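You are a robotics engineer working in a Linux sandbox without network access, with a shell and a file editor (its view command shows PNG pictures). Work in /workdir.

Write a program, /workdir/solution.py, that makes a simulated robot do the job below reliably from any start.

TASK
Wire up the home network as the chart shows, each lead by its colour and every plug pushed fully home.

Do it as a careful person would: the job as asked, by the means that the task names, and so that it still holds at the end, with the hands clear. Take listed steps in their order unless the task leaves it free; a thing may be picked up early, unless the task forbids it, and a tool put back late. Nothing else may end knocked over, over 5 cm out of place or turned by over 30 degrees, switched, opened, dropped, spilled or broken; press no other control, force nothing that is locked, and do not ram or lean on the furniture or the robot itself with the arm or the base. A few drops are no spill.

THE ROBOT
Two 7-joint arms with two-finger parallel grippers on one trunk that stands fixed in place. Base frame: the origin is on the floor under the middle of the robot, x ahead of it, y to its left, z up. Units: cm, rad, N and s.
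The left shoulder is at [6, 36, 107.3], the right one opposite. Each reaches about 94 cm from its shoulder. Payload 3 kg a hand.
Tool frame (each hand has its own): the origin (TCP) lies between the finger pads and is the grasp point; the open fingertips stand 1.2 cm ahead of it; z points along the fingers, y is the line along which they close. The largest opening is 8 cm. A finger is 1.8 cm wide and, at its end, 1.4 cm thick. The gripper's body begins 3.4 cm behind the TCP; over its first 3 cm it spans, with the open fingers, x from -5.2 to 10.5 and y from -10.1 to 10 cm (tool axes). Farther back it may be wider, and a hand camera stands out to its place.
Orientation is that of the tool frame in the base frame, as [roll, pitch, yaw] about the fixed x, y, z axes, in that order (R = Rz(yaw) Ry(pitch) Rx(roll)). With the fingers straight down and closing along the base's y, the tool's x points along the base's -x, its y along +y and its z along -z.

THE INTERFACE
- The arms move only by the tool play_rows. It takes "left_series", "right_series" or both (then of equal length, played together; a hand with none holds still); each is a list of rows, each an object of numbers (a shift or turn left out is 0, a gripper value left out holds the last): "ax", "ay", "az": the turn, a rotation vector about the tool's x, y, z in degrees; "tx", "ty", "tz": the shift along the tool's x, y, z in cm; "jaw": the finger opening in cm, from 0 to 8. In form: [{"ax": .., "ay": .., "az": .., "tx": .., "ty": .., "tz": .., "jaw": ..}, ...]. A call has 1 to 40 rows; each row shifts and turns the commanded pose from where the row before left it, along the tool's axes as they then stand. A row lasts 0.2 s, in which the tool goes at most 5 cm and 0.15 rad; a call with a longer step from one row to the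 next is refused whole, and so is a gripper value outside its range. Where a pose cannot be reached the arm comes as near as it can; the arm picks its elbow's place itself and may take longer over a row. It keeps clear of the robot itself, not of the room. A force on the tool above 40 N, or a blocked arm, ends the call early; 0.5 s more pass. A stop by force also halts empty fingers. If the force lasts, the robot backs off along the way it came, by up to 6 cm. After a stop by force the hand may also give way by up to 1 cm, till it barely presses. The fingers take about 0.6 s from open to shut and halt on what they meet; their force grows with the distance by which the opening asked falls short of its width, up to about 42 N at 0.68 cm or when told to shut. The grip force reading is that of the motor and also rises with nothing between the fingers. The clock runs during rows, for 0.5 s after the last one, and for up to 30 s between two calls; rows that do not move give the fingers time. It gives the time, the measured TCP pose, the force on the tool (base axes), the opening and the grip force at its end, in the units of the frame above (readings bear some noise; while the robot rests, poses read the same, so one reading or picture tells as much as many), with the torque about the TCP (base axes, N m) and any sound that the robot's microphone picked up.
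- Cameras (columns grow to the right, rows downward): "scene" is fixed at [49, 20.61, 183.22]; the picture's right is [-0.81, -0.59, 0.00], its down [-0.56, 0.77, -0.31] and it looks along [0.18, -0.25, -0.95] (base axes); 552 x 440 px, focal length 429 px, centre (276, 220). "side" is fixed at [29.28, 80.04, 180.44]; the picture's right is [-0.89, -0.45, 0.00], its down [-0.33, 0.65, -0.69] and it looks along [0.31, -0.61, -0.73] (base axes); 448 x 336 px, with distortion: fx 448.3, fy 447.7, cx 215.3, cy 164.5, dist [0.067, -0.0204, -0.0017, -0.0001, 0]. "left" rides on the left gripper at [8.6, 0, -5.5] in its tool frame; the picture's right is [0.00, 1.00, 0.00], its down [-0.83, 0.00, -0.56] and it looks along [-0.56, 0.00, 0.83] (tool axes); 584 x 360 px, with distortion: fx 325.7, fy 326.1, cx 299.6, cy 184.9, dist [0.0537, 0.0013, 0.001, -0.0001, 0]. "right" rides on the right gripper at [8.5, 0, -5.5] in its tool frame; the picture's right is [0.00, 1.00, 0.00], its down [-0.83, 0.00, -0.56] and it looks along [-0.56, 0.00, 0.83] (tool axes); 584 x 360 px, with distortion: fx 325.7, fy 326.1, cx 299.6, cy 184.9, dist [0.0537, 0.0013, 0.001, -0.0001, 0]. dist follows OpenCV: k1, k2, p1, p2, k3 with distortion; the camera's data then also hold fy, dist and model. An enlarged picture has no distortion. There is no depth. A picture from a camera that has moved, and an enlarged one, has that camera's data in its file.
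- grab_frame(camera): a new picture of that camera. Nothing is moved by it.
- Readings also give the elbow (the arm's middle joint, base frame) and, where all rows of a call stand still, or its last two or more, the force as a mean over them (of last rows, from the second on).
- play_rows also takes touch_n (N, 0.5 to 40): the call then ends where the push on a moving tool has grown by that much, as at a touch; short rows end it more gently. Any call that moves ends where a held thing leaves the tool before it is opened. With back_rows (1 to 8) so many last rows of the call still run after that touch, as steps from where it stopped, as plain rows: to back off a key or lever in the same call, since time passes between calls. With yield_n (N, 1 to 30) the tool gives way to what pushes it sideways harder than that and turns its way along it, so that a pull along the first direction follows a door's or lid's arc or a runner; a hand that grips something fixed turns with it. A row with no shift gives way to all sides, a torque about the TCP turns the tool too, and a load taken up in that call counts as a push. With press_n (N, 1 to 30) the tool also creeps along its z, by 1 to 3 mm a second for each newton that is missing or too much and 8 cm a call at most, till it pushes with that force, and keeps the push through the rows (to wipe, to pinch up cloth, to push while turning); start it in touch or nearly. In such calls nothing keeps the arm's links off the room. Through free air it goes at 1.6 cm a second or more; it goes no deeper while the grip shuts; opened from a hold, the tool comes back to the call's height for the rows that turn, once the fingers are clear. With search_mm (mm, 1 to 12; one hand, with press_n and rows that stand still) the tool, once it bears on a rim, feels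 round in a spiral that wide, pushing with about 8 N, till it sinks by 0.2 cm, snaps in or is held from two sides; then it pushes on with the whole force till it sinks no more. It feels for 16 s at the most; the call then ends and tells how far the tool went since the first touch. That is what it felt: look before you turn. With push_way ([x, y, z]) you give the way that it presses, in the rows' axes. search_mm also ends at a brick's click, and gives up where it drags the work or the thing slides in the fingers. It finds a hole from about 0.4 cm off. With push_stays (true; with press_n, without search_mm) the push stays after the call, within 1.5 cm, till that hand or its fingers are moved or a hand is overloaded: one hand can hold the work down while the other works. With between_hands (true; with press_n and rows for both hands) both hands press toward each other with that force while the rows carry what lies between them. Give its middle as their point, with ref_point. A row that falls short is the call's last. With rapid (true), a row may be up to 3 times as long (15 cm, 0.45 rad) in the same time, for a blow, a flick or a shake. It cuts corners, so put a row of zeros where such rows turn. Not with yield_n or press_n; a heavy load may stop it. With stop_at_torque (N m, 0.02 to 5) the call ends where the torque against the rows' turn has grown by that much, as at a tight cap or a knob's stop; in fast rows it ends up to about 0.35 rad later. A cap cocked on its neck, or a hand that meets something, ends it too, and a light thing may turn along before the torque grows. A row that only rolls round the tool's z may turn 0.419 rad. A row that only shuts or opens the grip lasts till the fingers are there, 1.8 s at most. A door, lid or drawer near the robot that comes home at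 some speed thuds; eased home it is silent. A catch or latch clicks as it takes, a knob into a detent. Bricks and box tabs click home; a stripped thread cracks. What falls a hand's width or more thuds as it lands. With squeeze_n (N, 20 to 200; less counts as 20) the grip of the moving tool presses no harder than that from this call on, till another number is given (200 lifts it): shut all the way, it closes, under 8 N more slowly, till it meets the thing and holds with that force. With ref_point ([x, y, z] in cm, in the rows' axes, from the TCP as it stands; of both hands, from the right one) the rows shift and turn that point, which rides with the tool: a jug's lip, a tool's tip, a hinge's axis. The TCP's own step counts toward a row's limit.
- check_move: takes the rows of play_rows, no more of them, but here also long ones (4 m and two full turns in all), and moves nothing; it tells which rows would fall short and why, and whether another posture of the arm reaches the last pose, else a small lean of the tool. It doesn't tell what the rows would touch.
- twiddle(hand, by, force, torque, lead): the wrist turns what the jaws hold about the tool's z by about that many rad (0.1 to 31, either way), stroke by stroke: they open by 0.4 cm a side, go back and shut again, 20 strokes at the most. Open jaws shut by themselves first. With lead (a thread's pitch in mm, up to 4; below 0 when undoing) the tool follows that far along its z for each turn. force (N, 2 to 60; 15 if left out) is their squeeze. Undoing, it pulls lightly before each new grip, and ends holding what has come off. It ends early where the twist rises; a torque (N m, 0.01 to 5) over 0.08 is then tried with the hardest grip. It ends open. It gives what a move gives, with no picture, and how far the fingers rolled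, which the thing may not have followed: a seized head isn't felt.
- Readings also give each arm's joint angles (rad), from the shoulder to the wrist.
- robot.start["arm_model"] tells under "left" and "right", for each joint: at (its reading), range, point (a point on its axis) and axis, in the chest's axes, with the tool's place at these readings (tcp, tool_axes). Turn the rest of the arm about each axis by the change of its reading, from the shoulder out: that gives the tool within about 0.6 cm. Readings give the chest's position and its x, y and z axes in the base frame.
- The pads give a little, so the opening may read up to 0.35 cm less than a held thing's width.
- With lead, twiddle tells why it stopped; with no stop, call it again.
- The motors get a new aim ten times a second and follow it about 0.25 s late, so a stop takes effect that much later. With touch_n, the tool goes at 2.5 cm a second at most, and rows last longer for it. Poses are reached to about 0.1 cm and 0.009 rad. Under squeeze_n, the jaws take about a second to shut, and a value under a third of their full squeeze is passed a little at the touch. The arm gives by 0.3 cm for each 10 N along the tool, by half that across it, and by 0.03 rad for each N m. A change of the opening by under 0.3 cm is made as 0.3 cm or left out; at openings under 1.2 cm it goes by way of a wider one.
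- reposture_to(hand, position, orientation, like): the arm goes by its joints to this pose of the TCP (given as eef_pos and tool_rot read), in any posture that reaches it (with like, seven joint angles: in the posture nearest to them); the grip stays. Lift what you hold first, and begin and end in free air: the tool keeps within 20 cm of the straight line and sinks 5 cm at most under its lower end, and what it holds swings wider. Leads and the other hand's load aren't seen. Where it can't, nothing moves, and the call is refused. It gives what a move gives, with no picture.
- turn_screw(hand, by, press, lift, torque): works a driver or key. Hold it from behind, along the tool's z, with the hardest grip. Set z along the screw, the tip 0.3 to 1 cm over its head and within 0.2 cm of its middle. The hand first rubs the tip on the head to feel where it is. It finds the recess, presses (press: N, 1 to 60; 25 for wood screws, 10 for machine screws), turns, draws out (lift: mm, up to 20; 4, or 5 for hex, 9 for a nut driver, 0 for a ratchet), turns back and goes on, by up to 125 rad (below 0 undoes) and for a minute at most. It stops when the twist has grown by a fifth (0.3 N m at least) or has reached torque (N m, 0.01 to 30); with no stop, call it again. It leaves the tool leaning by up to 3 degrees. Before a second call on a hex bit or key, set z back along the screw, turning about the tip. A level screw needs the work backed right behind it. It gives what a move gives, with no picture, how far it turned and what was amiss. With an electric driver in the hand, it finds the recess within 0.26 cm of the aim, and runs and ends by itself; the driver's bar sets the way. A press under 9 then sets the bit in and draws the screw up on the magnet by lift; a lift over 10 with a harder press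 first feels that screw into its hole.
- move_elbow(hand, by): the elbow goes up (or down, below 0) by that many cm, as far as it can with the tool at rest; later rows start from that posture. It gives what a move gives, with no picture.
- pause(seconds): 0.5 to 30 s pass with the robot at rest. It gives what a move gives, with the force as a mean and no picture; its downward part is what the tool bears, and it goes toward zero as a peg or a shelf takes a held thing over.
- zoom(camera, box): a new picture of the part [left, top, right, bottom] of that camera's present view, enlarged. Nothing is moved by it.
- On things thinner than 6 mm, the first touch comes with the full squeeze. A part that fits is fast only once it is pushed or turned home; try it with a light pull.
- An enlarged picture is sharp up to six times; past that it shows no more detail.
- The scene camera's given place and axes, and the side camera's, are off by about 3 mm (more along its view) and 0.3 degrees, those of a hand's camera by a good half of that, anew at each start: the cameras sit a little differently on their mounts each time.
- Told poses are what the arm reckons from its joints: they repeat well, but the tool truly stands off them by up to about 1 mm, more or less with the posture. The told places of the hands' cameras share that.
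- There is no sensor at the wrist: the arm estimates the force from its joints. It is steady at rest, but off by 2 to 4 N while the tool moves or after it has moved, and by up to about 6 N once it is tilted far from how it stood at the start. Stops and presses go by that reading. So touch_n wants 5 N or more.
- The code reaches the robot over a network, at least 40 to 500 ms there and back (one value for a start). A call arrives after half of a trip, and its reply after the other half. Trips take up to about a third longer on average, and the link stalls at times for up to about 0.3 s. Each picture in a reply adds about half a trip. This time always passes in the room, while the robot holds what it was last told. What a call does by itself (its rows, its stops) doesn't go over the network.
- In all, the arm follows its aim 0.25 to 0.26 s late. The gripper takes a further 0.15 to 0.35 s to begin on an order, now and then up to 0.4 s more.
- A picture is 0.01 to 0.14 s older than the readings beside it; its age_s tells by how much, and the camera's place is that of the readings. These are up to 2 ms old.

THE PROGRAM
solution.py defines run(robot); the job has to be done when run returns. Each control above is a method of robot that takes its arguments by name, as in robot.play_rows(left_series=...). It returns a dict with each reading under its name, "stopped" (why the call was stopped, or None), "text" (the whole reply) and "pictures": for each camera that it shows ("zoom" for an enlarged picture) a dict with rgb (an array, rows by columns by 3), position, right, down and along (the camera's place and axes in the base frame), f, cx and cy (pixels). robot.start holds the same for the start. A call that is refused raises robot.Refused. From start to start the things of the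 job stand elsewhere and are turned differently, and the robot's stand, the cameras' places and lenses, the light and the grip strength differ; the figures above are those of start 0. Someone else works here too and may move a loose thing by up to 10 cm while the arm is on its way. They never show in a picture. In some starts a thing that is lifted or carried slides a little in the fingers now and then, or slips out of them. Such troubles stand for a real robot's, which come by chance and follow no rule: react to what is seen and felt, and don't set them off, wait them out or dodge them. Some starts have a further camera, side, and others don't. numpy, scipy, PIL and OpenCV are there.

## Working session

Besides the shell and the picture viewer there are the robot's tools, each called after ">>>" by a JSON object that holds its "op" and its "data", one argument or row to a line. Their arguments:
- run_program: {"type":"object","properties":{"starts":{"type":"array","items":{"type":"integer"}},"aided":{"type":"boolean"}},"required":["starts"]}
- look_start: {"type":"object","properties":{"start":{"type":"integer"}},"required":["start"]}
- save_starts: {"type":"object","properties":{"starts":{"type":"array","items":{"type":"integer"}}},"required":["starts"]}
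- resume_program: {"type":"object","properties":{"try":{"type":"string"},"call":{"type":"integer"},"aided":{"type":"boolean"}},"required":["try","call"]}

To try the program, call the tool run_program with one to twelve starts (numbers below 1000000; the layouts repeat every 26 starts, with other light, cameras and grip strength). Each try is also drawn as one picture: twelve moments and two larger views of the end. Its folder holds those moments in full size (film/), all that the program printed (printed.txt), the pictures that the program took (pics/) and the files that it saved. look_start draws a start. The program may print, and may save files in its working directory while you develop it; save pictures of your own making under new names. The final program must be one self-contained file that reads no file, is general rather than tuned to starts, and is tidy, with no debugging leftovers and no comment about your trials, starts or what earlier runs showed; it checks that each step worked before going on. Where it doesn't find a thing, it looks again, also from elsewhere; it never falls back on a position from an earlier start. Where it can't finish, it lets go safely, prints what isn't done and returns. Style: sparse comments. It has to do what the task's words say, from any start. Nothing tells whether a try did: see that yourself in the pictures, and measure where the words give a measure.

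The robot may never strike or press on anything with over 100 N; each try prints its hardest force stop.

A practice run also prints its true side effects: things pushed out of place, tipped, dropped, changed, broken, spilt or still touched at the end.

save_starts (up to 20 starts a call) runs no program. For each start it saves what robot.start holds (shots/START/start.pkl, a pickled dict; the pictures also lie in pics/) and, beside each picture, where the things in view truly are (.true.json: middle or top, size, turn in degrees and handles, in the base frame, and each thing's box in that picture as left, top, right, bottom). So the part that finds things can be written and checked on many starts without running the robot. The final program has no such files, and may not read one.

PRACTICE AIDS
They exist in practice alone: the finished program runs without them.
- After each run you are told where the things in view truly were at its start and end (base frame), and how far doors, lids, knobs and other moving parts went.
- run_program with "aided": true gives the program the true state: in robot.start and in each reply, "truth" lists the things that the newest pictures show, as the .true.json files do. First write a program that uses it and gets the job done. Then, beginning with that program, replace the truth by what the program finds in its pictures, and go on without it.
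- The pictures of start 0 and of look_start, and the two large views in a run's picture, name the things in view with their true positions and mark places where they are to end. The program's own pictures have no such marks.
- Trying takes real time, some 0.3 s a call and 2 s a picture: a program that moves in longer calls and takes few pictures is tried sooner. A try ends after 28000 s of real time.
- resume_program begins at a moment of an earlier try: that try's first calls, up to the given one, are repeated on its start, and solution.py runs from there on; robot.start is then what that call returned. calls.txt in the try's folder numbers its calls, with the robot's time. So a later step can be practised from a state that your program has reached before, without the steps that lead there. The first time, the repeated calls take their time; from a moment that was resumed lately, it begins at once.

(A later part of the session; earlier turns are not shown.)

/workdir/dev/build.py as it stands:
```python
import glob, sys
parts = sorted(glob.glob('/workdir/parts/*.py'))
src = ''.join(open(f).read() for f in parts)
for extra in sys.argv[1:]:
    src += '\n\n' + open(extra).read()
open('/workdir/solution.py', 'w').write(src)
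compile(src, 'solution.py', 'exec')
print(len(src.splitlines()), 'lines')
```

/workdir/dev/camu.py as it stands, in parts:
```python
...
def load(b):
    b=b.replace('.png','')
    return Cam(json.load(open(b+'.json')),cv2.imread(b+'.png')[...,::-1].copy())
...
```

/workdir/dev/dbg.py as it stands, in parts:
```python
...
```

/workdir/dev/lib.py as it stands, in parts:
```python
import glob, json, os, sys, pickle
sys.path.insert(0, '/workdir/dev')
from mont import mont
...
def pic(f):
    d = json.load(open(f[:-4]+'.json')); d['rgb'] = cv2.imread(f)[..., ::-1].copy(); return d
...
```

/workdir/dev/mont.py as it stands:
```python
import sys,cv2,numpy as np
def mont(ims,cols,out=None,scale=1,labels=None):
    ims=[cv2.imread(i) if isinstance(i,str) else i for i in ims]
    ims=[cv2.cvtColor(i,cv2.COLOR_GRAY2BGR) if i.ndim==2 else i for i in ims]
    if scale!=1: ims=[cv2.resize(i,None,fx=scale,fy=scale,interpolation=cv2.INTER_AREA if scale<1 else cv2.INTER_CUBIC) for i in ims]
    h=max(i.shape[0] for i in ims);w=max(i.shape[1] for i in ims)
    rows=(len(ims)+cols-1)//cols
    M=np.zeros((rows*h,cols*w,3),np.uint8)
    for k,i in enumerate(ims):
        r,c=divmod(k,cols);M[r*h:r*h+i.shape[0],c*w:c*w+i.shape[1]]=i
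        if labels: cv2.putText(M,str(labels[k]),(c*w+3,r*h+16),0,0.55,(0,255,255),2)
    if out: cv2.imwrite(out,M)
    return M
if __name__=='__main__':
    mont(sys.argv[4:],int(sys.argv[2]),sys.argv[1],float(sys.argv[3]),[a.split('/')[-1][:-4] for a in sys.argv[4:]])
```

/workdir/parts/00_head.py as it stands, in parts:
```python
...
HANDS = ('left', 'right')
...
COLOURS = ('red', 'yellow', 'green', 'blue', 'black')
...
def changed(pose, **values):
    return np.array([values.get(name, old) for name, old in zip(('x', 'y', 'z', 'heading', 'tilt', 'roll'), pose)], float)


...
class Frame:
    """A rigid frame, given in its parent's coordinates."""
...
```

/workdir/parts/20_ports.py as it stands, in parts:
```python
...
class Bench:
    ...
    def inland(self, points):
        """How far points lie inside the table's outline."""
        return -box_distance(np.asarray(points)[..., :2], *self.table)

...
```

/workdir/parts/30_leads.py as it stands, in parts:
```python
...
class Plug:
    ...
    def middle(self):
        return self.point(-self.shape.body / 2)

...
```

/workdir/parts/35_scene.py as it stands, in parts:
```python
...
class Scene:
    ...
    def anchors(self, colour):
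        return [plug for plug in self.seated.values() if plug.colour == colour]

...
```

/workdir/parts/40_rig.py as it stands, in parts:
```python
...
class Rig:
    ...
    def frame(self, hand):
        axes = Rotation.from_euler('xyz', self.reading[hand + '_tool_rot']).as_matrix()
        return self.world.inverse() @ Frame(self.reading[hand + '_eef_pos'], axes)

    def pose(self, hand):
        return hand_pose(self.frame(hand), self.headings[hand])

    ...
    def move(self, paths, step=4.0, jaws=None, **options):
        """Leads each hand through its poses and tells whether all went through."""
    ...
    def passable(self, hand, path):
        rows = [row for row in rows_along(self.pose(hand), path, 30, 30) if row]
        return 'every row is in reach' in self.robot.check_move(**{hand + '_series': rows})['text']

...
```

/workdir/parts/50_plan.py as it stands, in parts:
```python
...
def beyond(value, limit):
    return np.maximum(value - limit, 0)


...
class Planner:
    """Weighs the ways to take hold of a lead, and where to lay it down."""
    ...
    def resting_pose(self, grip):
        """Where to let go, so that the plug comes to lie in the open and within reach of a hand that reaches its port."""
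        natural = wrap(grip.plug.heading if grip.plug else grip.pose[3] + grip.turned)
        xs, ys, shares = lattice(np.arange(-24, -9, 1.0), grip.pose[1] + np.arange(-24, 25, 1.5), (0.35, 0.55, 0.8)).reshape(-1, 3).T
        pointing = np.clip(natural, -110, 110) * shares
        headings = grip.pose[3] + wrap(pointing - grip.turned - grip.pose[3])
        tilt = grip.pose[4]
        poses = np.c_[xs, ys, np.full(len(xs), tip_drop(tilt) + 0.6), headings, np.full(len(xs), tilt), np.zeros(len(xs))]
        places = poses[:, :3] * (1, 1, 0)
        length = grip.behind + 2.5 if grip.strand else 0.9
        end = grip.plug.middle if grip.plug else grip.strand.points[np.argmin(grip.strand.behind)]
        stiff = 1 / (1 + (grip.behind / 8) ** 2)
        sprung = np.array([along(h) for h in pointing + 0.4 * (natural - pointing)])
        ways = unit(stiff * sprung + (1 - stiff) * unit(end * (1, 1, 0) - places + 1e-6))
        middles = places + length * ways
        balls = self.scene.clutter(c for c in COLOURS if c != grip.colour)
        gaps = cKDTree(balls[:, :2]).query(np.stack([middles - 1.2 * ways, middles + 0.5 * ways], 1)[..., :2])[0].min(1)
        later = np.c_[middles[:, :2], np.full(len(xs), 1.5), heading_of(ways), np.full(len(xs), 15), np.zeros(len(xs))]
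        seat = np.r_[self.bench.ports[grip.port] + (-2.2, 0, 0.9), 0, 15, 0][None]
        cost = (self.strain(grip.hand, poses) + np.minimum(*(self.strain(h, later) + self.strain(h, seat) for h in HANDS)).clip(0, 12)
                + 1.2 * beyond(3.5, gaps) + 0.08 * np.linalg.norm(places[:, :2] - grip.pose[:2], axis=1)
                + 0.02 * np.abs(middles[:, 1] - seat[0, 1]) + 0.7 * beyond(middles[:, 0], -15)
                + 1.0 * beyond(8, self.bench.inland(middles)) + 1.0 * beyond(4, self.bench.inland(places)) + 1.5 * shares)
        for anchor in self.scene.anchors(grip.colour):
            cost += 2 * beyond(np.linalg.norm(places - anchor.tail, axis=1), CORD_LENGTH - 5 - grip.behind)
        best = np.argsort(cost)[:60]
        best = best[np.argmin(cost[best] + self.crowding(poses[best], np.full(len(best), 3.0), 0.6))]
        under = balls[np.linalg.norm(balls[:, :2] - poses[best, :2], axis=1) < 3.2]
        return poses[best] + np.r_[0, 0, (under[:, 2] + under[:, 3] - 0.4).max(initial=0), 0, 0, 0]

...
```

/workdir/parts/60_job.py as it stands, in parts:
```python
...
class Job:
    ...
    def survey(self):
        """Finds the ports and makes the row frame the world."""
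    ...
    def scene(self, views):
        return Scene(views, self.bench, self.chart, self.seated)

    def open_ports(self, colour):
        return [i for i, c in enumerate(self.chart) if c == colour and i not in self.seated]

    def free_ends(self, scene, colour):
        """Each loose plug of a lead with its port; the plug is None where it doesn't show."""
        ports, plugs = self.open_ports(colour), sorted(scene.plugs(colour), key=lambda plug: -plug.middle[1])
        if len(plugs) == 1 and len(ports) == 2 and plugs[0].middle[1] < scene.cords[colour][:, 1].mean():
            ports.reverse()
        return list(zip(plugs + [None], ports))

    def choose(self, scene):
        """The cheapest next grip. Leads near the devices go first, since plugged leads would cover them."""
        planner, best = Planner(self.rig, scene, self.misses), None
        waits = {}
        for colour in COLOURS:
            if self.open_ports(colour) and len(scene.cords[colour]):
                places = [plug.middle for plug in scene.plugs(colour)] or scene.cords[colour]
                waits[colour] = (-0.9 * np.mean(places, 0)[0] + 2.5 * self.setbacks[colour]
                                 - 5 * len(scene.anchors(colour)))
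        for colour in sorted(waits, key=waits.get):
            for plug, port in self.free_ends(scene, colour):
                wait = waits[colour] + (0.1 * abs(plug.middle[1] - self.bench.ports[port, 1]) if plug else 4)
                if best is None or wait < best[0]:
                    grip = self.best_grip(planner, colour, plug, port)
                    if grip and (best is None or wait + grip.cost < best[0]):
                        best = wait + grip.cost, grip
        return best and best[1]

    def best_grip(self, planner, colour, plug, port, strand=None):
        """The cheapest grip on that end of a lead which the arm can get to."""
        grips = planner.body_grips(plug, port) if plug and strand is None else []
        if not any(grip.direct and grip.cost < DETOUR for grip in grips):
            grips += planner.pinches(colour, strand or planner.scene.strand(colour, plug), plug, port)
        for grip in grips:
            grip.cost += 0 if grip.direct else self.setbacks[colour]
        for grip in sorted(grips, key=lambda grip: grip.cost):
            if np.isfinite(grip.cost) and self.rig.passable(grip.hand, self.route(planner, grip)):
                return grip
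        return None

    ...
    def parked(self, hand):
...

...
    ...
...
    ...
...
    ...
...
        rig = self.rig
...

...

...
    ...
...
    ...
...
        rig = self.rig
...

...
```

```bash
        return np.r_[self.bench.middle[0] - 28, self.rig.shoulder(hand)[1] + 12 * SIDES[hand], 30, 0, 0, 0]

    def close_up(self, grip):
        """Two pictures from just above the grip; the hand stays over it."""
        rig, hand = self.rig, grip.hand
        aside = along(grip.pose[3] + 90)
        aside *= 7 * np.sign(aside @ (rig.shoulder(hand) - grip.pose[:3]))
        first = changed(grip.pose + np.r_[aside, 0, 0, 0], z=14, tilt=0)
        paths = {h: [changed(rig.pose(h), z=14, tilt=0)] * (rig.pose(h)[2] < 13) for h in HANDS}
        paths = {h: path + [first if h == hand else self.parked(h)] for h, path in paths.items()}
        rig.move(paths, jaws={hand: 8})
        views = [rig.look(hand)]
        rig.move({hand: [changed(grip.pose, z=14, tilt=0), changed(grip.pose, z=grip.pose[2] + 7)]})
        return self.scene(views + [rig.look(hand)])

    def confirm(self, grip, overview):
        """Looks closely and plans the grip anew, since the lead may have been moved."""
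        for _ in range(3):
            near = self.close_up(grip)
            planner, earlier = Planner(self.rig, near, self.misses), grip
            if grip.strand:
                grip = self.best_grip(planner, grip.colour, grip.plug, grip.port, near.refreshed(grip.colour, grip.strand))
            else:
                plugs = sorted(near.plugs(grip.colour), key=lambda plug: np.linalg.norm(plug.middle - earlier.plug.middle))
                found = plugs and np.linalg.norm(plugs[0].middle - grip.plug.middle) < 6
                grip = self.best_grip(planner, grip.colour, plugs[0], grip.port) if found else None
            if grip is None:
                return None
            if grip.hand == earlier.hand and np.linalg.norm((grip.pose - earlier.pose)[:2]) < 4.5:
                return grip
        return None

    def take(self, grip, planner):
        """Closes the fingers on the lead and tells whether they hold it."""
        rig, hand, pose = self.rig, grip.hand, grip.pose
        above = changed(pose, z=pose[2] + 7)
        path = [above] if abs(rig.pose(hand)[3] - pose[3]) < 20 else planner.passage(rig.pose(hand), above, above[2], hand_points(8))
        if not rig.move({hand: path + [changed(pose, z=pose[2] + 2.2)]}, 3.0, {hand: grip.opening}):
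            return False
        on_table = pose[2] < tip_drop(pose[4]) + 0.3
        if rig.move({hand: [changed(pose, z=pose[2] + 0.4 * on_table)]}, 0.5, touch_n=8) and on_table:
            rig.move({hand: [changed(pose, z=tip_drop(pose[4]) - 0.6)]}, 0.12, touch_n=6)
        if rig.pose(hand)[2] > pose[2] + (0.6 if grip.strand is None else 0.45):
            return False
        if rig.reading['stopped']:
            rig.move({hand: [changed(pose, z=rig.pose(hand)[2] + (0.04 if grip.strand else TIP_GAP))]})
        rig.set_jaw(hand, 0)
        return self.holds(grip)

    def holds(self, grip):
        width = self.rig.width(grip.hand)
        return 0.1 < width < 1.5 if grip.strand else abs(width + 0.1 - grip.plug.shape.width) < 0.2

    def let_go(self, hand):
        """Opens the fingers a little and lifts them clear."""
        rig = self.rig
        rig.set_jaw(hand, min(max(rig.width(hand) + 1.2, 2.2), 8))
        pose = rig.pose(hand)
        clear = pose + np.r_[-1.0 * along(pose[3]), 0, 0, 0]
        rig.move({hand: [changed(clear, z=pose[2] + 3), changed(clear, z=max(pose[2] + 3, 11)), changed(clear, z=max(pose[2] + 3, 15), tilt=0)]}, 2.5)

    def lay_down(self, grip, planner):
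        rig, hand = self.rig, grip.hand
        start, goal = rig.pose(hand), planner.resting_pose(grip)
        balls = planner.scene.clutter(c for c in COLOURS if c != grip.colour)
        on_the_way = cKDTree(np.linspace(start[:2], goal[:2], 20)).query(balls[:, :2])[0] < 4
        height = max(tip_drop(start[4]) + (balls[on_the_way, 2] + 1.3).max(initial=1.5), start[2] + 0.5, goal[2])
        rig.move({hand: planner.passage(start, goal, height, hand_points(1.5))}, 1.8)

    def plug_in(self, grip, planner):
        """Carries the plug to its port and pushes it home."""
        rig, hand = self.rig, grip.hand
        held = rig.frame(hand).inverse() @ grip.plug.pose
        held = Frame(held.origin * (1, 0, 1), turn(Y, np.degrees(np.arctan2(-held.axes[2, 0], held.axes[0, 0]))) @ turn(X, 0))
        seat = planner.seat_pose(grip.port, held)
        nose = grip.plug.shape.nose
        load = np.concatenate([hand_points(1.5), held.out(shell([((-3, -0.7, -0.6), (nose, 0.7, 0.6))], 1.5))])
        before = changed(seat, x=seat[0] - nose - 2.5)
        rig.look(hand)
        if not rig.move({hand: planner.passage(rig.pose(hand), before, 8.0, load)}, 2.5) or not self.holds(grip):
            return False
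        rig.look(hand)
        for search in (4, 8):
            rig.move({hand: [changed(seat, x=seat[0] - nose - 0.5)]}, 0.8)
            way = rig.frame(hand).axes.T @ X
            rig.play({hand: [{}] * 5}, press_n=25, search_mm=search, push_way=way.tolist())
            if 'snap' in str(rig.reading.get('heard')) and rig.pose(hand)[0] > seat[0] - 0.5:
                rig.look(hand)
                return True
            rig.look(hand)
            rig.move({hand: [changed(rig.pose(hand), x=before[0]), before]}, 1.0)
            rig.look(hand)
        return False

    def step(self, scene):
        grip = self.choose(scene)
        if grip is None:
            raise Stuck('no way was found to take hold of the remaining leads')
        colour = grip.colour
        self.setbacks[colour] += 1
        grip = self.confirm(grip, scene)
        if grip is None:
            return
        planner = Planner(self.rig, scene, self.misses)
        if not self.take(grip, planner):
            self.misses.append(grip.pose)
        elif grip.direct and self.plug_in(grip, planner):
            self.seated.add(grip.port)
            self.setbacks[colour] = 0
        elif self.rig.width(grip.hand) > 0.1:
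            self.lay_down(grip, planner)
        self.let_go(grip.hand)

    def overview(self):
        rig = self.rig
        rig.move({hand: [changed(rig.pose(hand), z=max(rig.pose(hand)[2], 22), tilt=0)] for hand in HANDS}, jaws=dict.fromkeys(HANDS, 8))
        return rig.look_from(self.bench.middle, OVERVIEW)

    def carry_out(self):
        views = self.survey()
        for _ in range(MOST_STEPS):
            if len(self.seated) == len(PORT_KINDS):
                return
            self.step(self.scene(views))
            views = self.overview()


def run(robot):
    job = Job(robot)
    try:
        job.carry_out()
    except Stuck as trouble:
        print('Not done:', trouble)
E
python3 - <<'E'
s=open('/workdir/parts/60_job.py').read()
old=s[s.index("        held = rig.frame(hand).inverse() @ grip.plug.pose\n"):s.index("        seat = planner.seat_pose(grip.port, held)")]
new="""        tool = rig.frame(hand)
        way = unit(tool.axes.T @ grip.plug.pose.axes[:, 0] * (1, 0, 1))
        held = Frame(tool.into(grip.plug.pose.origin) * (1, 0, 1), np.c_[way, Y, np.cross(way, Y)])
"""
s=s.replace(old,new)
open('/workdir/parts/60_job.py','w').write(s)
E
cat > dev/dbg.py <<'E'
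import pickle, time, traceback
np.set_printoptions(precision=2, suppress=True, linewidth=250)
_S = dict(n=0, truth={}, t0=time.time(), steps=[], scenes=[])
_log = open('log.txt', 'w')
def log(*a): print(*a, file=_log, flush=True)
def _dump(): pickle.dump({k: _S[k] for k in _S if k in ('scenes', 'looks', 'cal')}, open('dbg.pkl', 'wb'))
_S['looks'] = {}
def _fr(f): return (f.origin, f.axes)
class _Robot:
    def __init__(s, r): s.r = r; s.start = r.start; s.Refused = r.Refused
    def __getattr__(s, name):
        def f(**k):
            _S['n'] += 1
            out = getattr(s.r, name)(**k)
            _S['last'] = out
            return out
        return f
def _truth(rig):
    o = []
    for t in _S['last'].get('truth') or []:
        if 'plug' in t['name']:
            o.append((t['name'].split()[0], rig.world.into(t['centre']), wrap(t['yaw'] + 90), t['tilt'], np.array(t['foot_top_z']) - rig.world.origin[2]))
    return o
def _wrap(cls, name, after=None, before=None):
    old = getattr(cls, name)
    def new(self, *a, **k):
        if before: before(self, *a, **k)
        r = old(self, *a, **k)
        if after: after(self, r, *a, **k)
        return r
    setattr(cls, name, new)
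def _play(rig, r, series, **o):
    L = rig.reading
    if len(series) == 1 or not r:
        for h in series:
            log('   #%d t%.0f' % (_S['n'], L['time_s']), h[0], len(series[h]), rig.pose(h), 'w', L[h + '_width'], 'F', np.array(L[h + '_contact_force']).round(0), {k: v for k, v in o.items() if k != 'push_way'} or '', (L['stopped'] or '')[:160], 'SHORT' * ('out of reach' in L['text']), L.get('heard') or '',
                ('q', np.array(L[h + '_joint angles']).round(1)) if not r and 'touch_n' not in o else '')
    if 'search_mm' in o: log('      TEXT', [l for l in L['text'].splitlines() if 'touch' in l or 'search' in l or 'felt' in l])
_wrap(Rig, 'play', _play)
def _look(rig, v, hand):
    v.n = _S['n']; v.truth = _truth(rig)
    _S['looks'][v.n] = dict(hand=hand, tool=_fr(rig.frame(hand)), width=rig.width(hand), truth=v.truth, raw=_S['last'].get('truth'))
    if rig.width(hand) < 2:
        T = [t for t in v.truth if np.linalg.norm(t[1] - rig.frame(hand).origin) < 5]
        log('   #%d inhand' % v.n, [(t[0], t[1], t[1] - rig.frame(hand).origin, t[2], t[3]) for t in T])
_wrap(Rig, 'look', _look)
_wrap(Rig, 'passable', lambda rig, r, hand, path: r or log('   impassable', hand, path[2], _S['last']['text'][:200].replace('\n', ' ')))
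def _scene(job, sc, views):
    _S['cal'] = dict(row=_fr(job.rig.world), places=job.bench.ports, eyes={h: _fr(e) for h, e in job.rig.eyes.items()}, table=job.bench.table, chart=job.chart, shoulders=job.rig.shoulders)
    _S['scenes'].append(dict(views=[v.n for v in views], seated=set(job.seated), setbacks=dict(job.setbacks), misses=list(job.misses)))
    T = {(t[0], tuple(t[1].round(0))): t for v in views for t in v.truth}
    o = []
    for c in COLOURS:
        for p in sc.plugs(c):
            m = p.point((p.shape.nose - p.shape.body - BOOT) / 2)
            t = min([t for t in T.values() if t[0] == c], key=lambda t: np.linalg.norm(t[1] - m), default=None)
            e = (m - t[1]) @ turn(UP, t[2]) if t else np.zeros(3)
            eh, ep = (wrap(p.heading - t[2]), abs(p.pitch) - abs(90 - t[3])) if t else (0, 0)
            bad = np.abs(e).max() > (0.5 if len(views) > 2 else 0.25) or abs(eh) > 8 or abs(ep) > 7
            o.append('%s(%.0f,%.0f,%.1f h%.0f p%.0f m%.2f%s)' % (c[:3], *p.middle, p.heading, p.pitch, p.misfit, ' ERR %.1f,%.1f,%.1f,%.0f,%.0f' % (*e, eh, ep) if bad else ''))
    missing = [(t[0], t[1].round(0)) for t in T.values() if len(views) > 2 and not any(np.linalg.norm(p.middle - t[1]) < 2 for p in sc.plugs(t[0]) + sc.anchors(t[0]))]
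    log('SCENE' if len(views) > 2 else '  near', len(_S['scenes']) - 1, '#%d' % views[0].n, 'r%.0f' % (time.time() - _S['t0']), sorted(job.seated), ' '.join(o), ('MISSING', missing) if missing else '')
    _dump()
_wrap(Job, 'scene', _scene)
def _g(g): return g and '%s %s port%d %s cost%.1f %s open%.1f behind%.1f flip%d' % (g.colour, 'direct' if g.direct else 'pinch' if g.strand else 'body', g.port, g.hand, g.cost, g.pose[:5].round(1), g.opening, g.behind, g.turned)
_wrap(Job, 'choose', lambda j, r, *a: log('  CHOOSE', _g(r)))
_wrap(Job, 'confirm', lambda j, r, *a: (log('  CONFIRM', _g(r)), _S['steps'].append(' %s%s' % (r.colour[:3], r.port if r.direct else '~') if r else ' ?')))
_wrap(Job, 'take', lambda j, r, *a: (log('  TAKE', r), r or _S['steps'].append('!take')))
_wrap(Job, 'plug_in', lambda j, r, *a: (log('  PLUGIN', r), r or _S['steps'].append('!plug')))
_wrap(Planner, 'resting_pose', lambda j, r, *a: log('  REST', r))
_run = run
def run(robot):
    try:
        _run(_Robot(robot))
    except Exception:
        log(traceback.format_exc()); print(traceback.format_exc()[-500:])
    _dump()
    print(''.join(_S['steps']), 'real %.0f' % (time.time() - _S['t0']))
E
python3 dev/build.py dev/dbg.py
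cat > dev/t5.py <<'E'
from lib import *
import time
class R:
    def __init__(s,W,st): s.W=W
    def shoulder(s,h): return s.W.into((6,36*SIDES[h],107.3))
    def passable(s,*a): return True
chart=['red','black','red','yellow','black','yellow','blue','green','blue','green']
def _g(g): return g and '%s %s p%d %s c%.1f %s o%.1f b%.1f f%d' % (g.colour[:3], 'direct' if g.direct else 'pinch' if g.strand else 'body', g.port, g.hand[0], g.cost, g.pose[:5].round(1), g.opening, g.behind, g.turned)
for s in (2,7,15,21):
    d=f'../data/008_start{s}'; W,ports,eyes=load_cal(d)
    U=[load_view(f,W,eyes) for f in sorted(glob.glob(d+'/*.png'))[-6:]]
    J=Job.__new__(Job); J.rig=R(W,0); J.bench=Bench(ports,U); J.chart=chart; J.seated=set(); J.setbacks=dict.fromkeys(COLOURS,0); J.misses=[]
    t=time.time(); sc=J.scene(U); g=J.choose(sc); print(s,'t%.1f'%(time.time()-t),_g(g))
    P=Planner(J.rig,sc,[])
    for c in COLOURS:
        for plug,port in J.free_ends(sc,c):
            g=J.best_grip(P,c,plug,port); print('   ',plug.middle.round(1),'%.0f %.0f m%.2f'%(plug.heading,plug.pitch,plug.misfit),_g(g), P.resting_pose(g)[:4].round(1) if g and not g.direct else '')
E
cd dev; python3 t5.py
```

```text
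1332 lines
2 t2.2 red direct p0 l c1.5 [-4.9  9.5  1.9 87.7  9.8] o2.8 b0.0 f0
    [-4.9 10.5  1. ] 88 -5 m0.03 red direct p0 l c1.5 [-4.9  9.5  1.9 87.7  9.8] o2.8 b0.0 f0 
    [ -3.3 -27.9   0.6] -88 2 m0.07 red pinch p2 l c9.1 [ -5.7 -13.8   1.4 -21.9  15. ] o4.1 b12.1 f0 [-23.    7.2   2.  -30.9]
    [-10.7  -1.4   0.5] 81 2 m0.05 yel direct p3 l c2.2 [-10.8  -2.3   1.5  81.4  17.3] o3.1 b0.0 f0 
    [-16.6 -39.3   0.7] -105 13 m0.08 yel pinch p5 l c5.9 [-15.9 -35.5   1.3 -94.4   5. ] o1.6 b1.5 f0 [-19.  -34.    1.9 -36.7]
    [-12.6 -40.    0.8] 111 15 m0.08 gre direct p7 r c2.5 [-12.2 -41.1   1.6 110.6  24.6] o3.1 b0.0 f0 
    [ -4.9 -77.6   0.5] -81 6 m0.04 gre pinch p9 r c7.3 [-11.6 -66.7   1.3 -32.    5. ] o1.6 b10.6 f0 [-23.  -57.7   1.9 -44.8]
    [ -6.9 -45.7   0.6] 107 9 m0.06 blu pinch p6 r c8.3 [ -6.8 -56.8   1.3  27.6   5. ] o4.1 b8.8 f0 [-21.  -55.3   1.9  85.3]
    [  0.7 -83.3   0.7] -79 2 m0.03 blu pinch p8 r c10.9 [ -7.6 -64.1   1.5 -36.3  25. ] o4.1 b18.7 f0 [-23.  -40.1   2.1 -43.5]
    [-19.4   9.8   0.5] 100 1 m0.02 bla direct p1 l c1.4 [-19.3   8.8   1.5 100.2  10.5] o2.8 b0.0 f0 
    [-12.6 -28.2   0.6] -81 3 m0.06 bla direct p4 l c1.6 [-12.8 -27.2   1.5 -81.4  17.5] o2.8 b0.0 f0 
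7 t2.6 gre direct p9 r c1.4 [ -7.8 -87.1   1.5 -93.5  11.3] o3.1 b0.0 f0
    [-2.4  0.2  0.7] 83 -3 m0.04 red pinch p0 l c9.1 [ -5.1 -12.4   1.5  22.7  25. ] o4.1 b10.6 f0 [-23.  -22.9   2.2  45.4]
    [ -5.4 -38.1   0.8] -94 1 m0.04 red pinch p2 l c9.8 [ -5.4 -29.    1.5 -21.9  25. ] o5.5 b6.8 f0 [-21.  -23.    2.4 -32.8]
    [-0.1 11.4  0.6] 72 -5 m0.03 yel direct p3 l c1.8 [-0.4 10.6  1.5 71.8 10.5] o3.1 b0.0 f0 
    [-10.2 -25.6   0.7] -107 5 m0.05 yel pinch p5 l c8.7 [ -9.4 -13.2   1.3 -43.9   5. ] o4.1 b10.2 f0 [-22.  -10.2   1.9 -37.5]
    [ -5.3 -49.7   0.6] 87 0 m0.06 gre pinch p7 r c7.0 [ -7.5 -58.1   1.3  34.4   5. ] o2.2 b6.5 f0 [-22.  -53.6   1.9  30.4]
    [ -7.9 -88.    0.5] -94 1 m0.04 gre direct p9 r c1.4 [ -7.8 -87.1   1.5 -93.5  11.3] o3.1 b0.0 f0 
    [ -9.9 -41.8   0.7] 86 4 m0.05 blu pinch p6 r c6.3 [-11.  -48.7   1.3  70.3   5. ] o1.6 b4.5 f0 [-20.  -47.2   1.9  30.2]
    [ -6.2 -78.5   0.6] -81 3 m0.03 blu pinch p8 r c6.7 [ -8.1 -71.2   1.3 -43.    5. ] o2.2 b5.1 f0 [-21.  -72.7   1.9 -28.4]
    [-13.9   8.3   0.5] 77 0 m0.03 bla direct p1 l c1.4 [-14.1   7.3   1.5  77.   10.1] o2.8 b0.0 f0 
    [-22.8 -29.3   0.6] -103 1 m0.03 bla direct p4 l c1.4 [ -22.6  -28.3    1.5 -103.1   11.2] o2.8 b0.0 f0 
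15 t2.9 gre direct p9 r c1.5 [ -10.7  -87.6    1.5 -100.2   12.1] o3.1 b0.0 f0
    [0.1 9.5 0.6] 83 -1 m0.03 red pinch p0 l c11.4 [-4.3 -6.4  1.5 16.  25. ] o5.5 b14.3 f0 [-24.  -12.4   2.1  66.3]
    [ -3.3 -28.8   0.8] -97 4 m0.05 red pinch p2 l c11.7 [ -4.  -14.4   1.5 -17.4  25. ] o5.5 b12.2 f0 [-22.    9.6   2.1 -33.9]
    [-8.5  7.7  0.6] 87 -1 m0.03 yel body p3 l c5.3 [-8.5  7.1  1.4 86.6 -1.1] o3.1 b0.0 f0 [-16.    5.6   1.8  30.3]
    [ -9.6 -30.5   0.8] -94 7 m0.05 yel pinch p5 l c6.9 [-10.7 -20.8   1.3 -62.    5. ] o1.6 b7.3 f0 [-22.  -22.3   2.  -33. ]
    [ -4.2 -50.7   0.7] 79 1 m0.04 gre pinch p7 r c6.9 [ -7.3 -58.7   1.3  28.9   5. ] o2.2 b6.2 f0 [-22.  -57.2   1.9  27.6]
    [-10.9 -88.5   0.8] -100 2 m0.04 gre direct p9 r c1.5 [ -10.7  -87.6    1.5 -100.2   12.1] o3.1 b0.0 f0 
    [ -4.7 -39.4   0.7] 84 2 m0.06 blu pinch p6 r c8.2 [ -8.7 -51.4   1.3  28.4   5. ] o3.0 b10.5 f0 [-23.  -63.4   1.9  29.5]
    [ -8.3 -77.7   0.7] -95 -0 m0.04 blu pinch p8 r c7.4 [ -8.  -71.3   1.3 -37.8   5. ] o4.1 b4.0 f0 [-20.  -74.3   1.9 -33.2]
    [-9.5 -7.2  0.6] 90 1 m0.03 bla pinch p1 l c7.1 [ -9.7 -12.6   1.5  58.3  25. ] o2.2 b3.0 f0 [-20.   -9.6   2.1  31.5]
    [-15.4 -44.9   0.7] -98 3 m0.04 bla direct p4 r c2.5 [-15.3 -43.9   1.5 -98.3  12.8] o2.8 b0.0 f0 
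21 t2.3 red direct p0 l c1.5 [-6.3  7.9  1.5 89.4 10.4] o2.8 b0.0 f0
    [-6.3  8.9  0.6] 89 0 m0.03 red direct p0 l c1.5 [-6.3  7.9  1.5 89.4 10.4] o2.8 b0.0 f0 
    [ -6.1 -29.6   0.7] -90 2 m0.04 red pinch p2 l c9.9 [ -9.4 -11.1   1.4 -50.5  15. ] o3.0 b16.6 f0 [-23.   -2.1   2.  -72.2]
    [-10.9   3.5   0.6] 78 -0 m0.03 yel direct p3 l c1.5 [-11.1   2.7   1.5  78.1  14.9] o3.1 b0.0 f0 
    [-18.4 -34.    0.9] -107 15 m0.07 yel direct p5 l c2.3 [ -18.2  -33.2    1.6 -106.8   24.5] o3.1 b0.0 f0 
    [-11.5 -41.8   0.7] 87 5 m0.05 gre direct p7 r c1.6 [-11.6 -42.7   1.5  87.1  15.1] o3.1 b0.0 f0 
    [-15.1 -80.    0.5] -95 0 m0.03 gre direct p9 r c1.4 [-15.  -79.1   1.5 -95.1  10.2] o3.1 b0.0 f0 
    [ -6.9 -46.7   0.7] 111 6 m0.04 blu pinch p6 r c9.7 [ -5.4 -51.2   1.5 -22.6  25. ] o5.5 b2.4 f180 [-15.  -61.7   2.1 -92. ]
    [  4.7 -83.1   0.8] -66 -11 m0.03 blu pinch p8 r c10.4 [  3.1 -79.8   2.   97.3  25. ] o3.0 b1.4 f180 [-18.  -63.3   2.2 157.1]
    [-15.8  -5.4   0.5] 88 -2 m0.04 bla pinch p1 l c7.2 [-14.4 -12.2   1.3 -58.5   5. ] o1.6 b4.9 f180 [ -22.    -9.2    1.9 -149.2]
    [-17.6 -43.8   0.6] -93 1 m0.05 bla direct p4 l c1.5 [-17.5 -42.8   1.5 -92.7  10.6] o2.8 b0.0 f0 
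```

```bash
cd /workdir; wc -l parts/*; python3 - <<'E'
s=open('/workdir/parts/60_job.py').read()
old=s[s.index("        planner, best = Planner(self.rig, scene, self.misses), None\n"):s.index("    def best_grip")]
new='''        planner = Planner(self.rig, scene, self.misses)
        waits = {c: 2.5 * self.setbacks[c] - scene.cords[c][:, 0].mean() - 9 * len(scene.anchors(c))
                 for c in COLOURS if self.open_ports(c) and len(scene.cords[c])}
        best, least = None, np.inf
        for colour in sorted(waits, key=waits.get):
            for plug, port in self.free_ends(scene, colour) if waits[colour] < least else []:
                grip = self.best_grip(planner, colour, plug, port)
                travel = abs(plug.middle[1] - self.bench.ports[port, 1]) if plug else 40
                if grip and waits[colour] + 0.3 * (grip.cost + 0.1 * travel) < least:
                    best, least = grip, waits[colour] + 0.3 * (grip.cost + 0.1 * travel)
        return best

'''
s=s.replace(old,new)
open('/workdir/parts/60_job.py','w').write(s)
s=open('/workdir/parts/50_plan.py').read()
s=s.replace("0.7 * beyond(middles[:, 0], -15)","0.7 * beyond(middles[:, 0], -13)").replace("1.0 * beyond(4, self.bench.inland(places))","0.8 * beyond(7, self.bench.inland(places))")
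open('/workdir/parts/50_plan.py','w').write(s)
E
python3 dev/build.py dev/dbg.py
```

```text
  163 parts/00_head.py
  120 parts/10_view.py
  174 parts/20_ports.py
   30 parts/25_chart.py
  191 parts/30_leads.py
   86 parts/35_scene.py
   80 parts/40_rig.py
  175 parts/50_plan.py
  233 parts/60_job.py
 1252 total
1328 lines
```

>>> {"op": "run_program", "data": {
  "starts": [0,2,7,21],
  "aided": true
}}

```text
start 0: the program ran to its end; ended at 23 s after 23 calls; force stops 0; side effects: none; picture: runs/009_start0/film.png
truly, at the start (base frame, cm): red lead middle [72.6, 11.4, 74.3]; red plug middle [73.9, 30.5, 74.6], turned 0.0 degrees; red plug middle [73.9, -7.7, 74.6], turned 180.0 degrees; black lead middle [55.5, 14.7, 74.4]; black plug middle [58.9, 32.5, 74.6], turned 1.0 degrees; black plug middle [63.6, -1.3, 74.7], turned -154.0 degrees; yellow lead middle [61.3, 3.2, 74.3]; yellow plug middle [67.5, 21.2, 74.6], turned -11.0 degrees; yellow plug middle [60.8, -15.7, 74.6], turned -178.0 degrees; blue lead middle [67.8, -34.6, 74.3]; blue plug middle [68.6, -15.2, 74.6], turned 3.0 degrees; blue plug middle [70.9, -53.7, 74.6], turned -177.0 degrees; green lead middle [53.6, -35.0, 74.2]; green plug middle [56.9, -15.5, 74.6], turned 2.0 degrees; green plug middle [58.3, -54.1, 74.6], turned -178.0 degrees
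truly, at the end (base frame, cm): red lead middle [72.6, 11.4, 74.3]; red plug middle [73.9, 30.5, 74.6], turned 0.0 degrees; red plug middle [73.9, -7.7, 74.6], turned 180.0 degrees; black lead middle [55.5, 14.7, 74.4]; black plug middle [58.9, 32.5, 74.6], turned 1.0 degrees; black plug middle [63.6, -1.3, 74.7], turned -154.0 degrees; yellow lead middle [61.3, 3.2, 74.3]; yellow plug middle [67.5, 21.2, 74.6], turned -11.0 degrees; yellow plug middle [60.8, -15.7, 74.6], turned -178.0 degrees; blue lead middle [67.8, -34.6, 74.3]; blue plug middle [68.6, -15.2, 74.6], turned 3.0 degrees; blue plug middle [70.9, -53.7, 74.6], turned -177.0 degrees; green lead middle [53.6, -35.0, 74.2]; green plug middle [56.9, -15.5, 74.6], turned 2.0 degrees; green plug middle [58.3, -54.1, 74.6], turned -178.0 degrees
File "solution.py", line 1216, in step
    grip = self.confirm(grip, scene)
  File "solution.py", line 1278, in new
    r = old(self, *a, **k)
  File "solution.py", line 1133, in confirm
    near = self.close_up(grip)
  File "solution.py", line 1123, in close_up
    paths = {h: [changed(rig.pose(h), z=14, tilt=0)] * (rig.pose(h)[2] < 13) for h in HANDS}
                ~~~~~~~~~~~~~~~~~~~~~~~~~~~~~~~~~~~~~^~~~~~~~~~~~~~~~~~~~~~~
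TypeError: can't multiply sequence by non-int of type 'numpy.bool'

 real 39

start 2: the program ran to its end; ended at 24 s after 25 calls; force stops 0; side effects: none; picture: runs/009_start2/film.png
truly, at the start (base frame, cm): red lead middle [72.6, 23.6, 74.3]; red plug middle [73.2, 42.8, 74.6], turned 2.0 degrees; red plug middle [74.7, 4.6, 74.6], turned -178.0 degrees; black lead middle [58.4, 22.5, 74.4]; black plug middle [58.6, 41.9, 74.6], turned 10.0 degrees; black plug middle [65.3, 4.3, 74.6], turned -170.0 degrees; yellow lead middle [62.6, 12.1, 74.3]; yellow plug middle [67.2, 31.0, 74.6], turned -9.0 degrees; yellow plug middle [61.4, -7.2, 74.6], turned 171.0 degrees; blue lead middle [72.9, -32.6, 74.3]; blue plug middle [71.0, -13.3, 74.6], turned 12.0 degrees; blue plug middle [78.7, -51.1, 74.6], turned -169.0 degrees; green lead middle [65.3, -27.2, 74.3]; green plug middle [65.4, -7.5, 74.6], turned 11.0 degrees; green plug middle [73.0, -45.3, 74.6], turned -169.0 degrees
truly, at the end (base frame, cm): red lead middle [72.6, 23.6, 74.3]; red plug middle [73.2, 42.8, 74.6], turned 2.0 degrees; red plug middle [74.7, 4.6, 74.6], turned -178.0 degrees; black lead middle [58.4, 22.5, 74.4]; black plug middle [58.6, 41.9, 74.6], turned 10.0 degrees; black plug middle [65.3, 4.3, 74.6], turned -170.0 degrees; yellow lead middle [62.6, 12.1, 74.3]; yellow plug middle [67.2, 31.0, 74.6], turned -9.0 degrees; yellow plug middle [61.4, -7.2, 74.6], turned 171.0 degrees; blue lead middle [72.9, -32.6, 74.3]; blue plug middle [71.0, -13.3, 74.6], turned 12.0 degrees; blue plug middle [78.7, -51.1, 74.6], turned -169.0 degrees; green lead middle [65.3, -27.2, 74.3]; green plug middle [65.4, -7.5, 74.6], turned 11.0 degrees; green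 plug middle [73.0, -45.3, 74.6], turned -169.0 degrees
File "solution.py", line 1216, in step
    grip = self.confirm(grip, scene)
  File "solution.py", line 1278, in new
    r = old(self, *a, **k)
  File "solution.py", line 1133, in confirm
    near = self.close_up(grip)
  File "solution.py", line 1123, in close_up
    paths = {h: [changed(rig.pose(h), z=14, tilt=0)] * (rig.pose(h)[2] < 13) for h in HANDS}
                ~~~~~~~~~~~~~~~~~~~~~~~~~~~~~~~~~~~~~^~~~~~~~~~~~~~~~~~~~~~~
TypeError: can't multiply sequence by non-int of type 'numpy.bool'

 real 40

start 7: the program ran to its end; ended at 25 s after 25 calls; force stops 0; side effects: none; picture: runs/009_start7/film.png
truly, at the start (base frame, cm): red lead middle [72.9, 18.5, 74.3]; red plug middle [75.6, 37.4, 74.6], turned -4.0 degrees; red plug middle [72.8, -0.7, 74.6], turned 176.0 degrees; black lead middle [56.1, 27.6, 74.3]; black plug middle [63.9, 45.4, 74.6], turned -13.0 degrees; black plug middle [55.2, 8.2, 74.6], turned 167.0 degrees; yellow lead middle [71.1, 30.6, 74.3]; yellow plug middle [77.9, 48.8, 74.6], turned -15.0 degrees; yellow plug middle [67.8, 11.6, 74.6], turned 165.0 degrees; blue lead middle [66.6, -23.1, 74.4]; blue plug middle [68.1, -4.3, 74.6], turned -5.0 degrees; blue plug middle [71.8, -41.2, 74.6], turned -170.0 degrees; green lead middle [67.3, -31.1, 74.3]; green plug middle [72.6, -12.3, 74.6], turned -3.0 degrees; green plug middle [70.1, -50.7, 74.6], turned 178.0 degrees
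truly, at the end (base frame, cm): red lead middle [72.9, 18.5, 74.3]; red plug middle [75.6, 37.4, 74.6], turned -4.0 degrees; red plug middle [72.8, -0.7, 74.6], turned 176.0 degrees; black lead middle [56.1, 27.6, 74.3]; black plug middle [63.9, 45.4, 74.6], turned -13.0 degrees; black plug middle [55.2, 8.2, 74.6], turned 167.0 degrees; yellow lead middle [71.1, 30.6, 74.3]; yellow plug middle [77.9, 48.8, 74.6], turned -15.0 degrees; yellow plug middle [67.8, 11.6, 74.6], turned 165.0 degrees; blue lead middle [66.6, -23.1, 74.4]; blue plug middle [68.1, -4.3, 74.6], turned -5.0 degrees; blue plug middle [71.8, -41.2, 74.6], turned -170.0 degrees; green lead middle [67.3, -31.1, 74.3]; green plug middle [72.6, -12.3, 74.6], turned -3.0 degrees; green plug middle [70.1, -50.7, 74.6], turned 178.0 degrees
File "solution.py", line 1216, in step
    grip = self.confirm(grip, scene)
  File "solution.py", line 1278, in new
    r = old(self, *a, **k)
  File "solution.py", line 1133, in confirm
    near = self.close_up(grip)
  File "solution.py", line 1123, in close_up
    paths = {h: [changed(rig.pose(h), z=14, tilt=0)] * (rig.pose(h)[2] < 13) for h in HANDS}
                ~~~~~~~~~~~~~~~~~~~~~~~~~~~~~~~~~~~~~^~~~~~~~~~~~~~~~~~~~~~~
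TypeError: can't multiply sequence by non-int of type 'numpy.bool'

 real 42

start 21: the program ran to its end; ended at 21 s after 23 calls; force stops 0; side effects: none; picture: runs/009_start21/film.png
truly, at the start (base frame, cm): red lead middle [70.5, 31.9, 74.3]; red plug middle [71.6, 51.0, 74.6], turned 0.0 degrees; red plug middle [71.9, 12.8, 74.6], turned -180.0 degrees; black lead middle [65.5, 17.6, 74.3]; black plug middle [62.1, 36.8, 74.6], turned -2.0 degrees; black plug middle [60.4, -1.4, 74.6], turned 177.0 degrees; yellow lead middle [61.5, 27.4, 74.3]; yellow plug middle [67.0, 46.0, 74.6], turned -11.0 degrees; yellow plug middle [59.6, 8.1, 74.6], turned 169.0 degrees; blue lead middle [75.3, -23.6, 74.3]; blue plug middle [71.1, -4.3, 74.6], turned 18.0 degrees; blue plug middle [82.9, -41.0, 74.6], turned -162.0 degrees; green lead middle [60.7, -18.2, 74.3]; green plug middle [66.5, 0.6, 74.6], turned -5.0 degrees; green plug middle [62.9, -37.8, 74.6], turned 175.0 degrees
truly, at the end (base frame, cm): red lead middle [70.5, 31.9, 74.3]; red plug middle [71.6, 51.0, 74.6], turned 0.0 degrees; red plug middle [71.9, 12.8, 74.6], turned -180.0 degrees; black lead middle [65.5, 17.6, 74.3]; black plug middle [62.1, 36.8, 74.6], turned -2.0 degrees; black plug middle [60.4, -1.4, 74.6], turned 177.0 degrees; yellow lead middle [61.5, 27.4, 74.3]; yellow plug middle [67.0, 46.0, 74.6], turned -11.0 degrees; yellow plug middle [59.6, 8.1, 74.6], turned 169.0 degrees; blue lead middle [75.3, -23.6, 74.3]; blue plug middle [71.1, -4.3, 74.6], turned 18.0 degrees; blue plug middle [82.9, -41.0, 74.6], turned -162.0 degrees; green lead middle [60.7, -18.2, 74.3]; green plug middle [66.5, 0.6, 74.6], turned -5.0 degrees; green plug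 middle [62.9, -37.8, 74.6], turned 175.0 degrees
File "solution.py", line 1216, in step
    grip = self.confirm(grip, scene)
  File "solution.py", line 1278, in new
    r = old(self, *a, **k)
  File "solution.py", line 1133, in confirm
    near = self.close_up(grip)
  File "solution.py", line 1123, in close_up
    paths = {h: [changed(rig.pose(h), z=14, tilt=0)] * (rig.pose(h)[2] < 13) for h in HANDS}
                ~~~~~~~~~~~~~~~~~~~~~~~~~~~~~~~~~~~~~^~~~~~~~~~~~~~~~~~~~~~~
TypeError: can't multiply sequence by non-int of type 'numpy.bool'

 real 36
```

```bash
cd /workdir; python3 - <<'E'
s=open('/workdir/parts/60_job.py').read()
old=s[s.index("        paths = {h: [changed(rig.pose(h), z=14, tilt=0)]"):s.index("        rig.move(paths, jaws={hand: 8})")]
new='''        paths = {h: [first if h == hand else self.parked(h)] for h in HANDS}
        for h in HANDS:
            if rig.pose(h)[2] < 13:
                paths[h].insert(0, changed(rig.pose(h), z=14, tilt=0))
'''
s=s.replace(old,new)
open('/workdir/parts/60_job.py','w').write(s)
E
cat > dev/smoke.py <<'E'
import os; os.chdir('/tmp')
import sys; sys.path.insert(0,'/workdir/dev')
from lib import *
exec(open('/workdir/dev/dbg.py').read())
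class Mock:
    class Refused(Exception): pass
    def __init__(s,n):
        s.start=pickle.load(open(f'/workdir/shots/{n}/start.pkl','rb')); s.F={h:Frame(s.start[h+'_eef_pos'],Rotation.from_euler('xyz',s.start[h+'_tool_rot']).as_matrix()) for h in HANDS}
        s.w=dict(left=8,right=8); s.pics=sorted(glob.glob(f'/workdir/data/008_start{n}/*.png'))[-14:]; s.i=0; s.hold=1.4
    def play_rows(s,**k):
        for h in HANDS:
            rows=k.get(h+'_series',[]); assert len(rows)<=40
            for r in rows:
                t=[r.get(x,0) for x in('tx','ty','tz')]; a=np.radians([r.get(x,0) for x in('ax','ay','az')]); assert np.linalg.norm(t)<=5 and np.linalg.norm(a)<=.15,(t,a)
                s.F[h]=s.F[h]@Frame(t,Rotation.from_rotvec(a).as_matrix())
                if 'jaw' in r: assert 0<=r['jaw']<=8; s.w[h]=max(r['jaw'],s.hold)
        json.dumps(k)
        o=dict(s.start,stopped=None,text='')
        for h in HANDS: o[h+'_eef_pos']=s.F[h].origin.tolist(); o[h+'_tool_rot']=Rotation.from_matrix(s.F[h].axes).as_euler('xyz').tolist(); o[h+'_width']=s.w[h]
        return o
    def pause(s,**k): return s.play_rows()
    def reposture_to(s,**k): json.dumps(k); return s.play_rows()
    def check_move(s,**k): json.dumps(k); return dict(text='every row is in reach')
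    def grab_frame(s,camera):
        f=s.pics[s.i] if s.i<14 else s.pics[8+(s.i-14)%6]; s.i+=1; return dict(pictures={camera:pic(f)})
m=Mock(7); J=Job(_Robot(m)); rc=read_chart; read_chart=lambda v,b:(v.blind.fill(0),rc(v,b))[1]
views=J.survey(); sc=J.scene(views); P=Planner(J.rig,sc,[]); g0=J.choose(sc)
J.close_up(g0); cu=Job.close_up; Job.close_up=lambda j,g:sc
for c in ('red','green'):
    for plug,port in J.free_ends(sc,c)+[(None,J.open_ports(c)[0])]:
        g=J.best_grip(P,c,plug,port); g=J.confirm(g,sc)
        if not g: continue
        m.hold=.27 if g.strand else g.plug.shape.width-.1; J.take(g,P)
        if g.direct: J.plug_in(g,P)
        J.lay_down(g,P); J.let_go(g.hand)
J.seated={0,1}; J.step(J.scene(J.overview()))
print('smoke ok',''.join(_S['steps']))
E
python3 dev/build.py dev/dbg.py; python3 dev/smoke.py
```

```text
1330 lines
smoke ok  red~ red~ red~ gre~ gre9!plug gre~ red~
```

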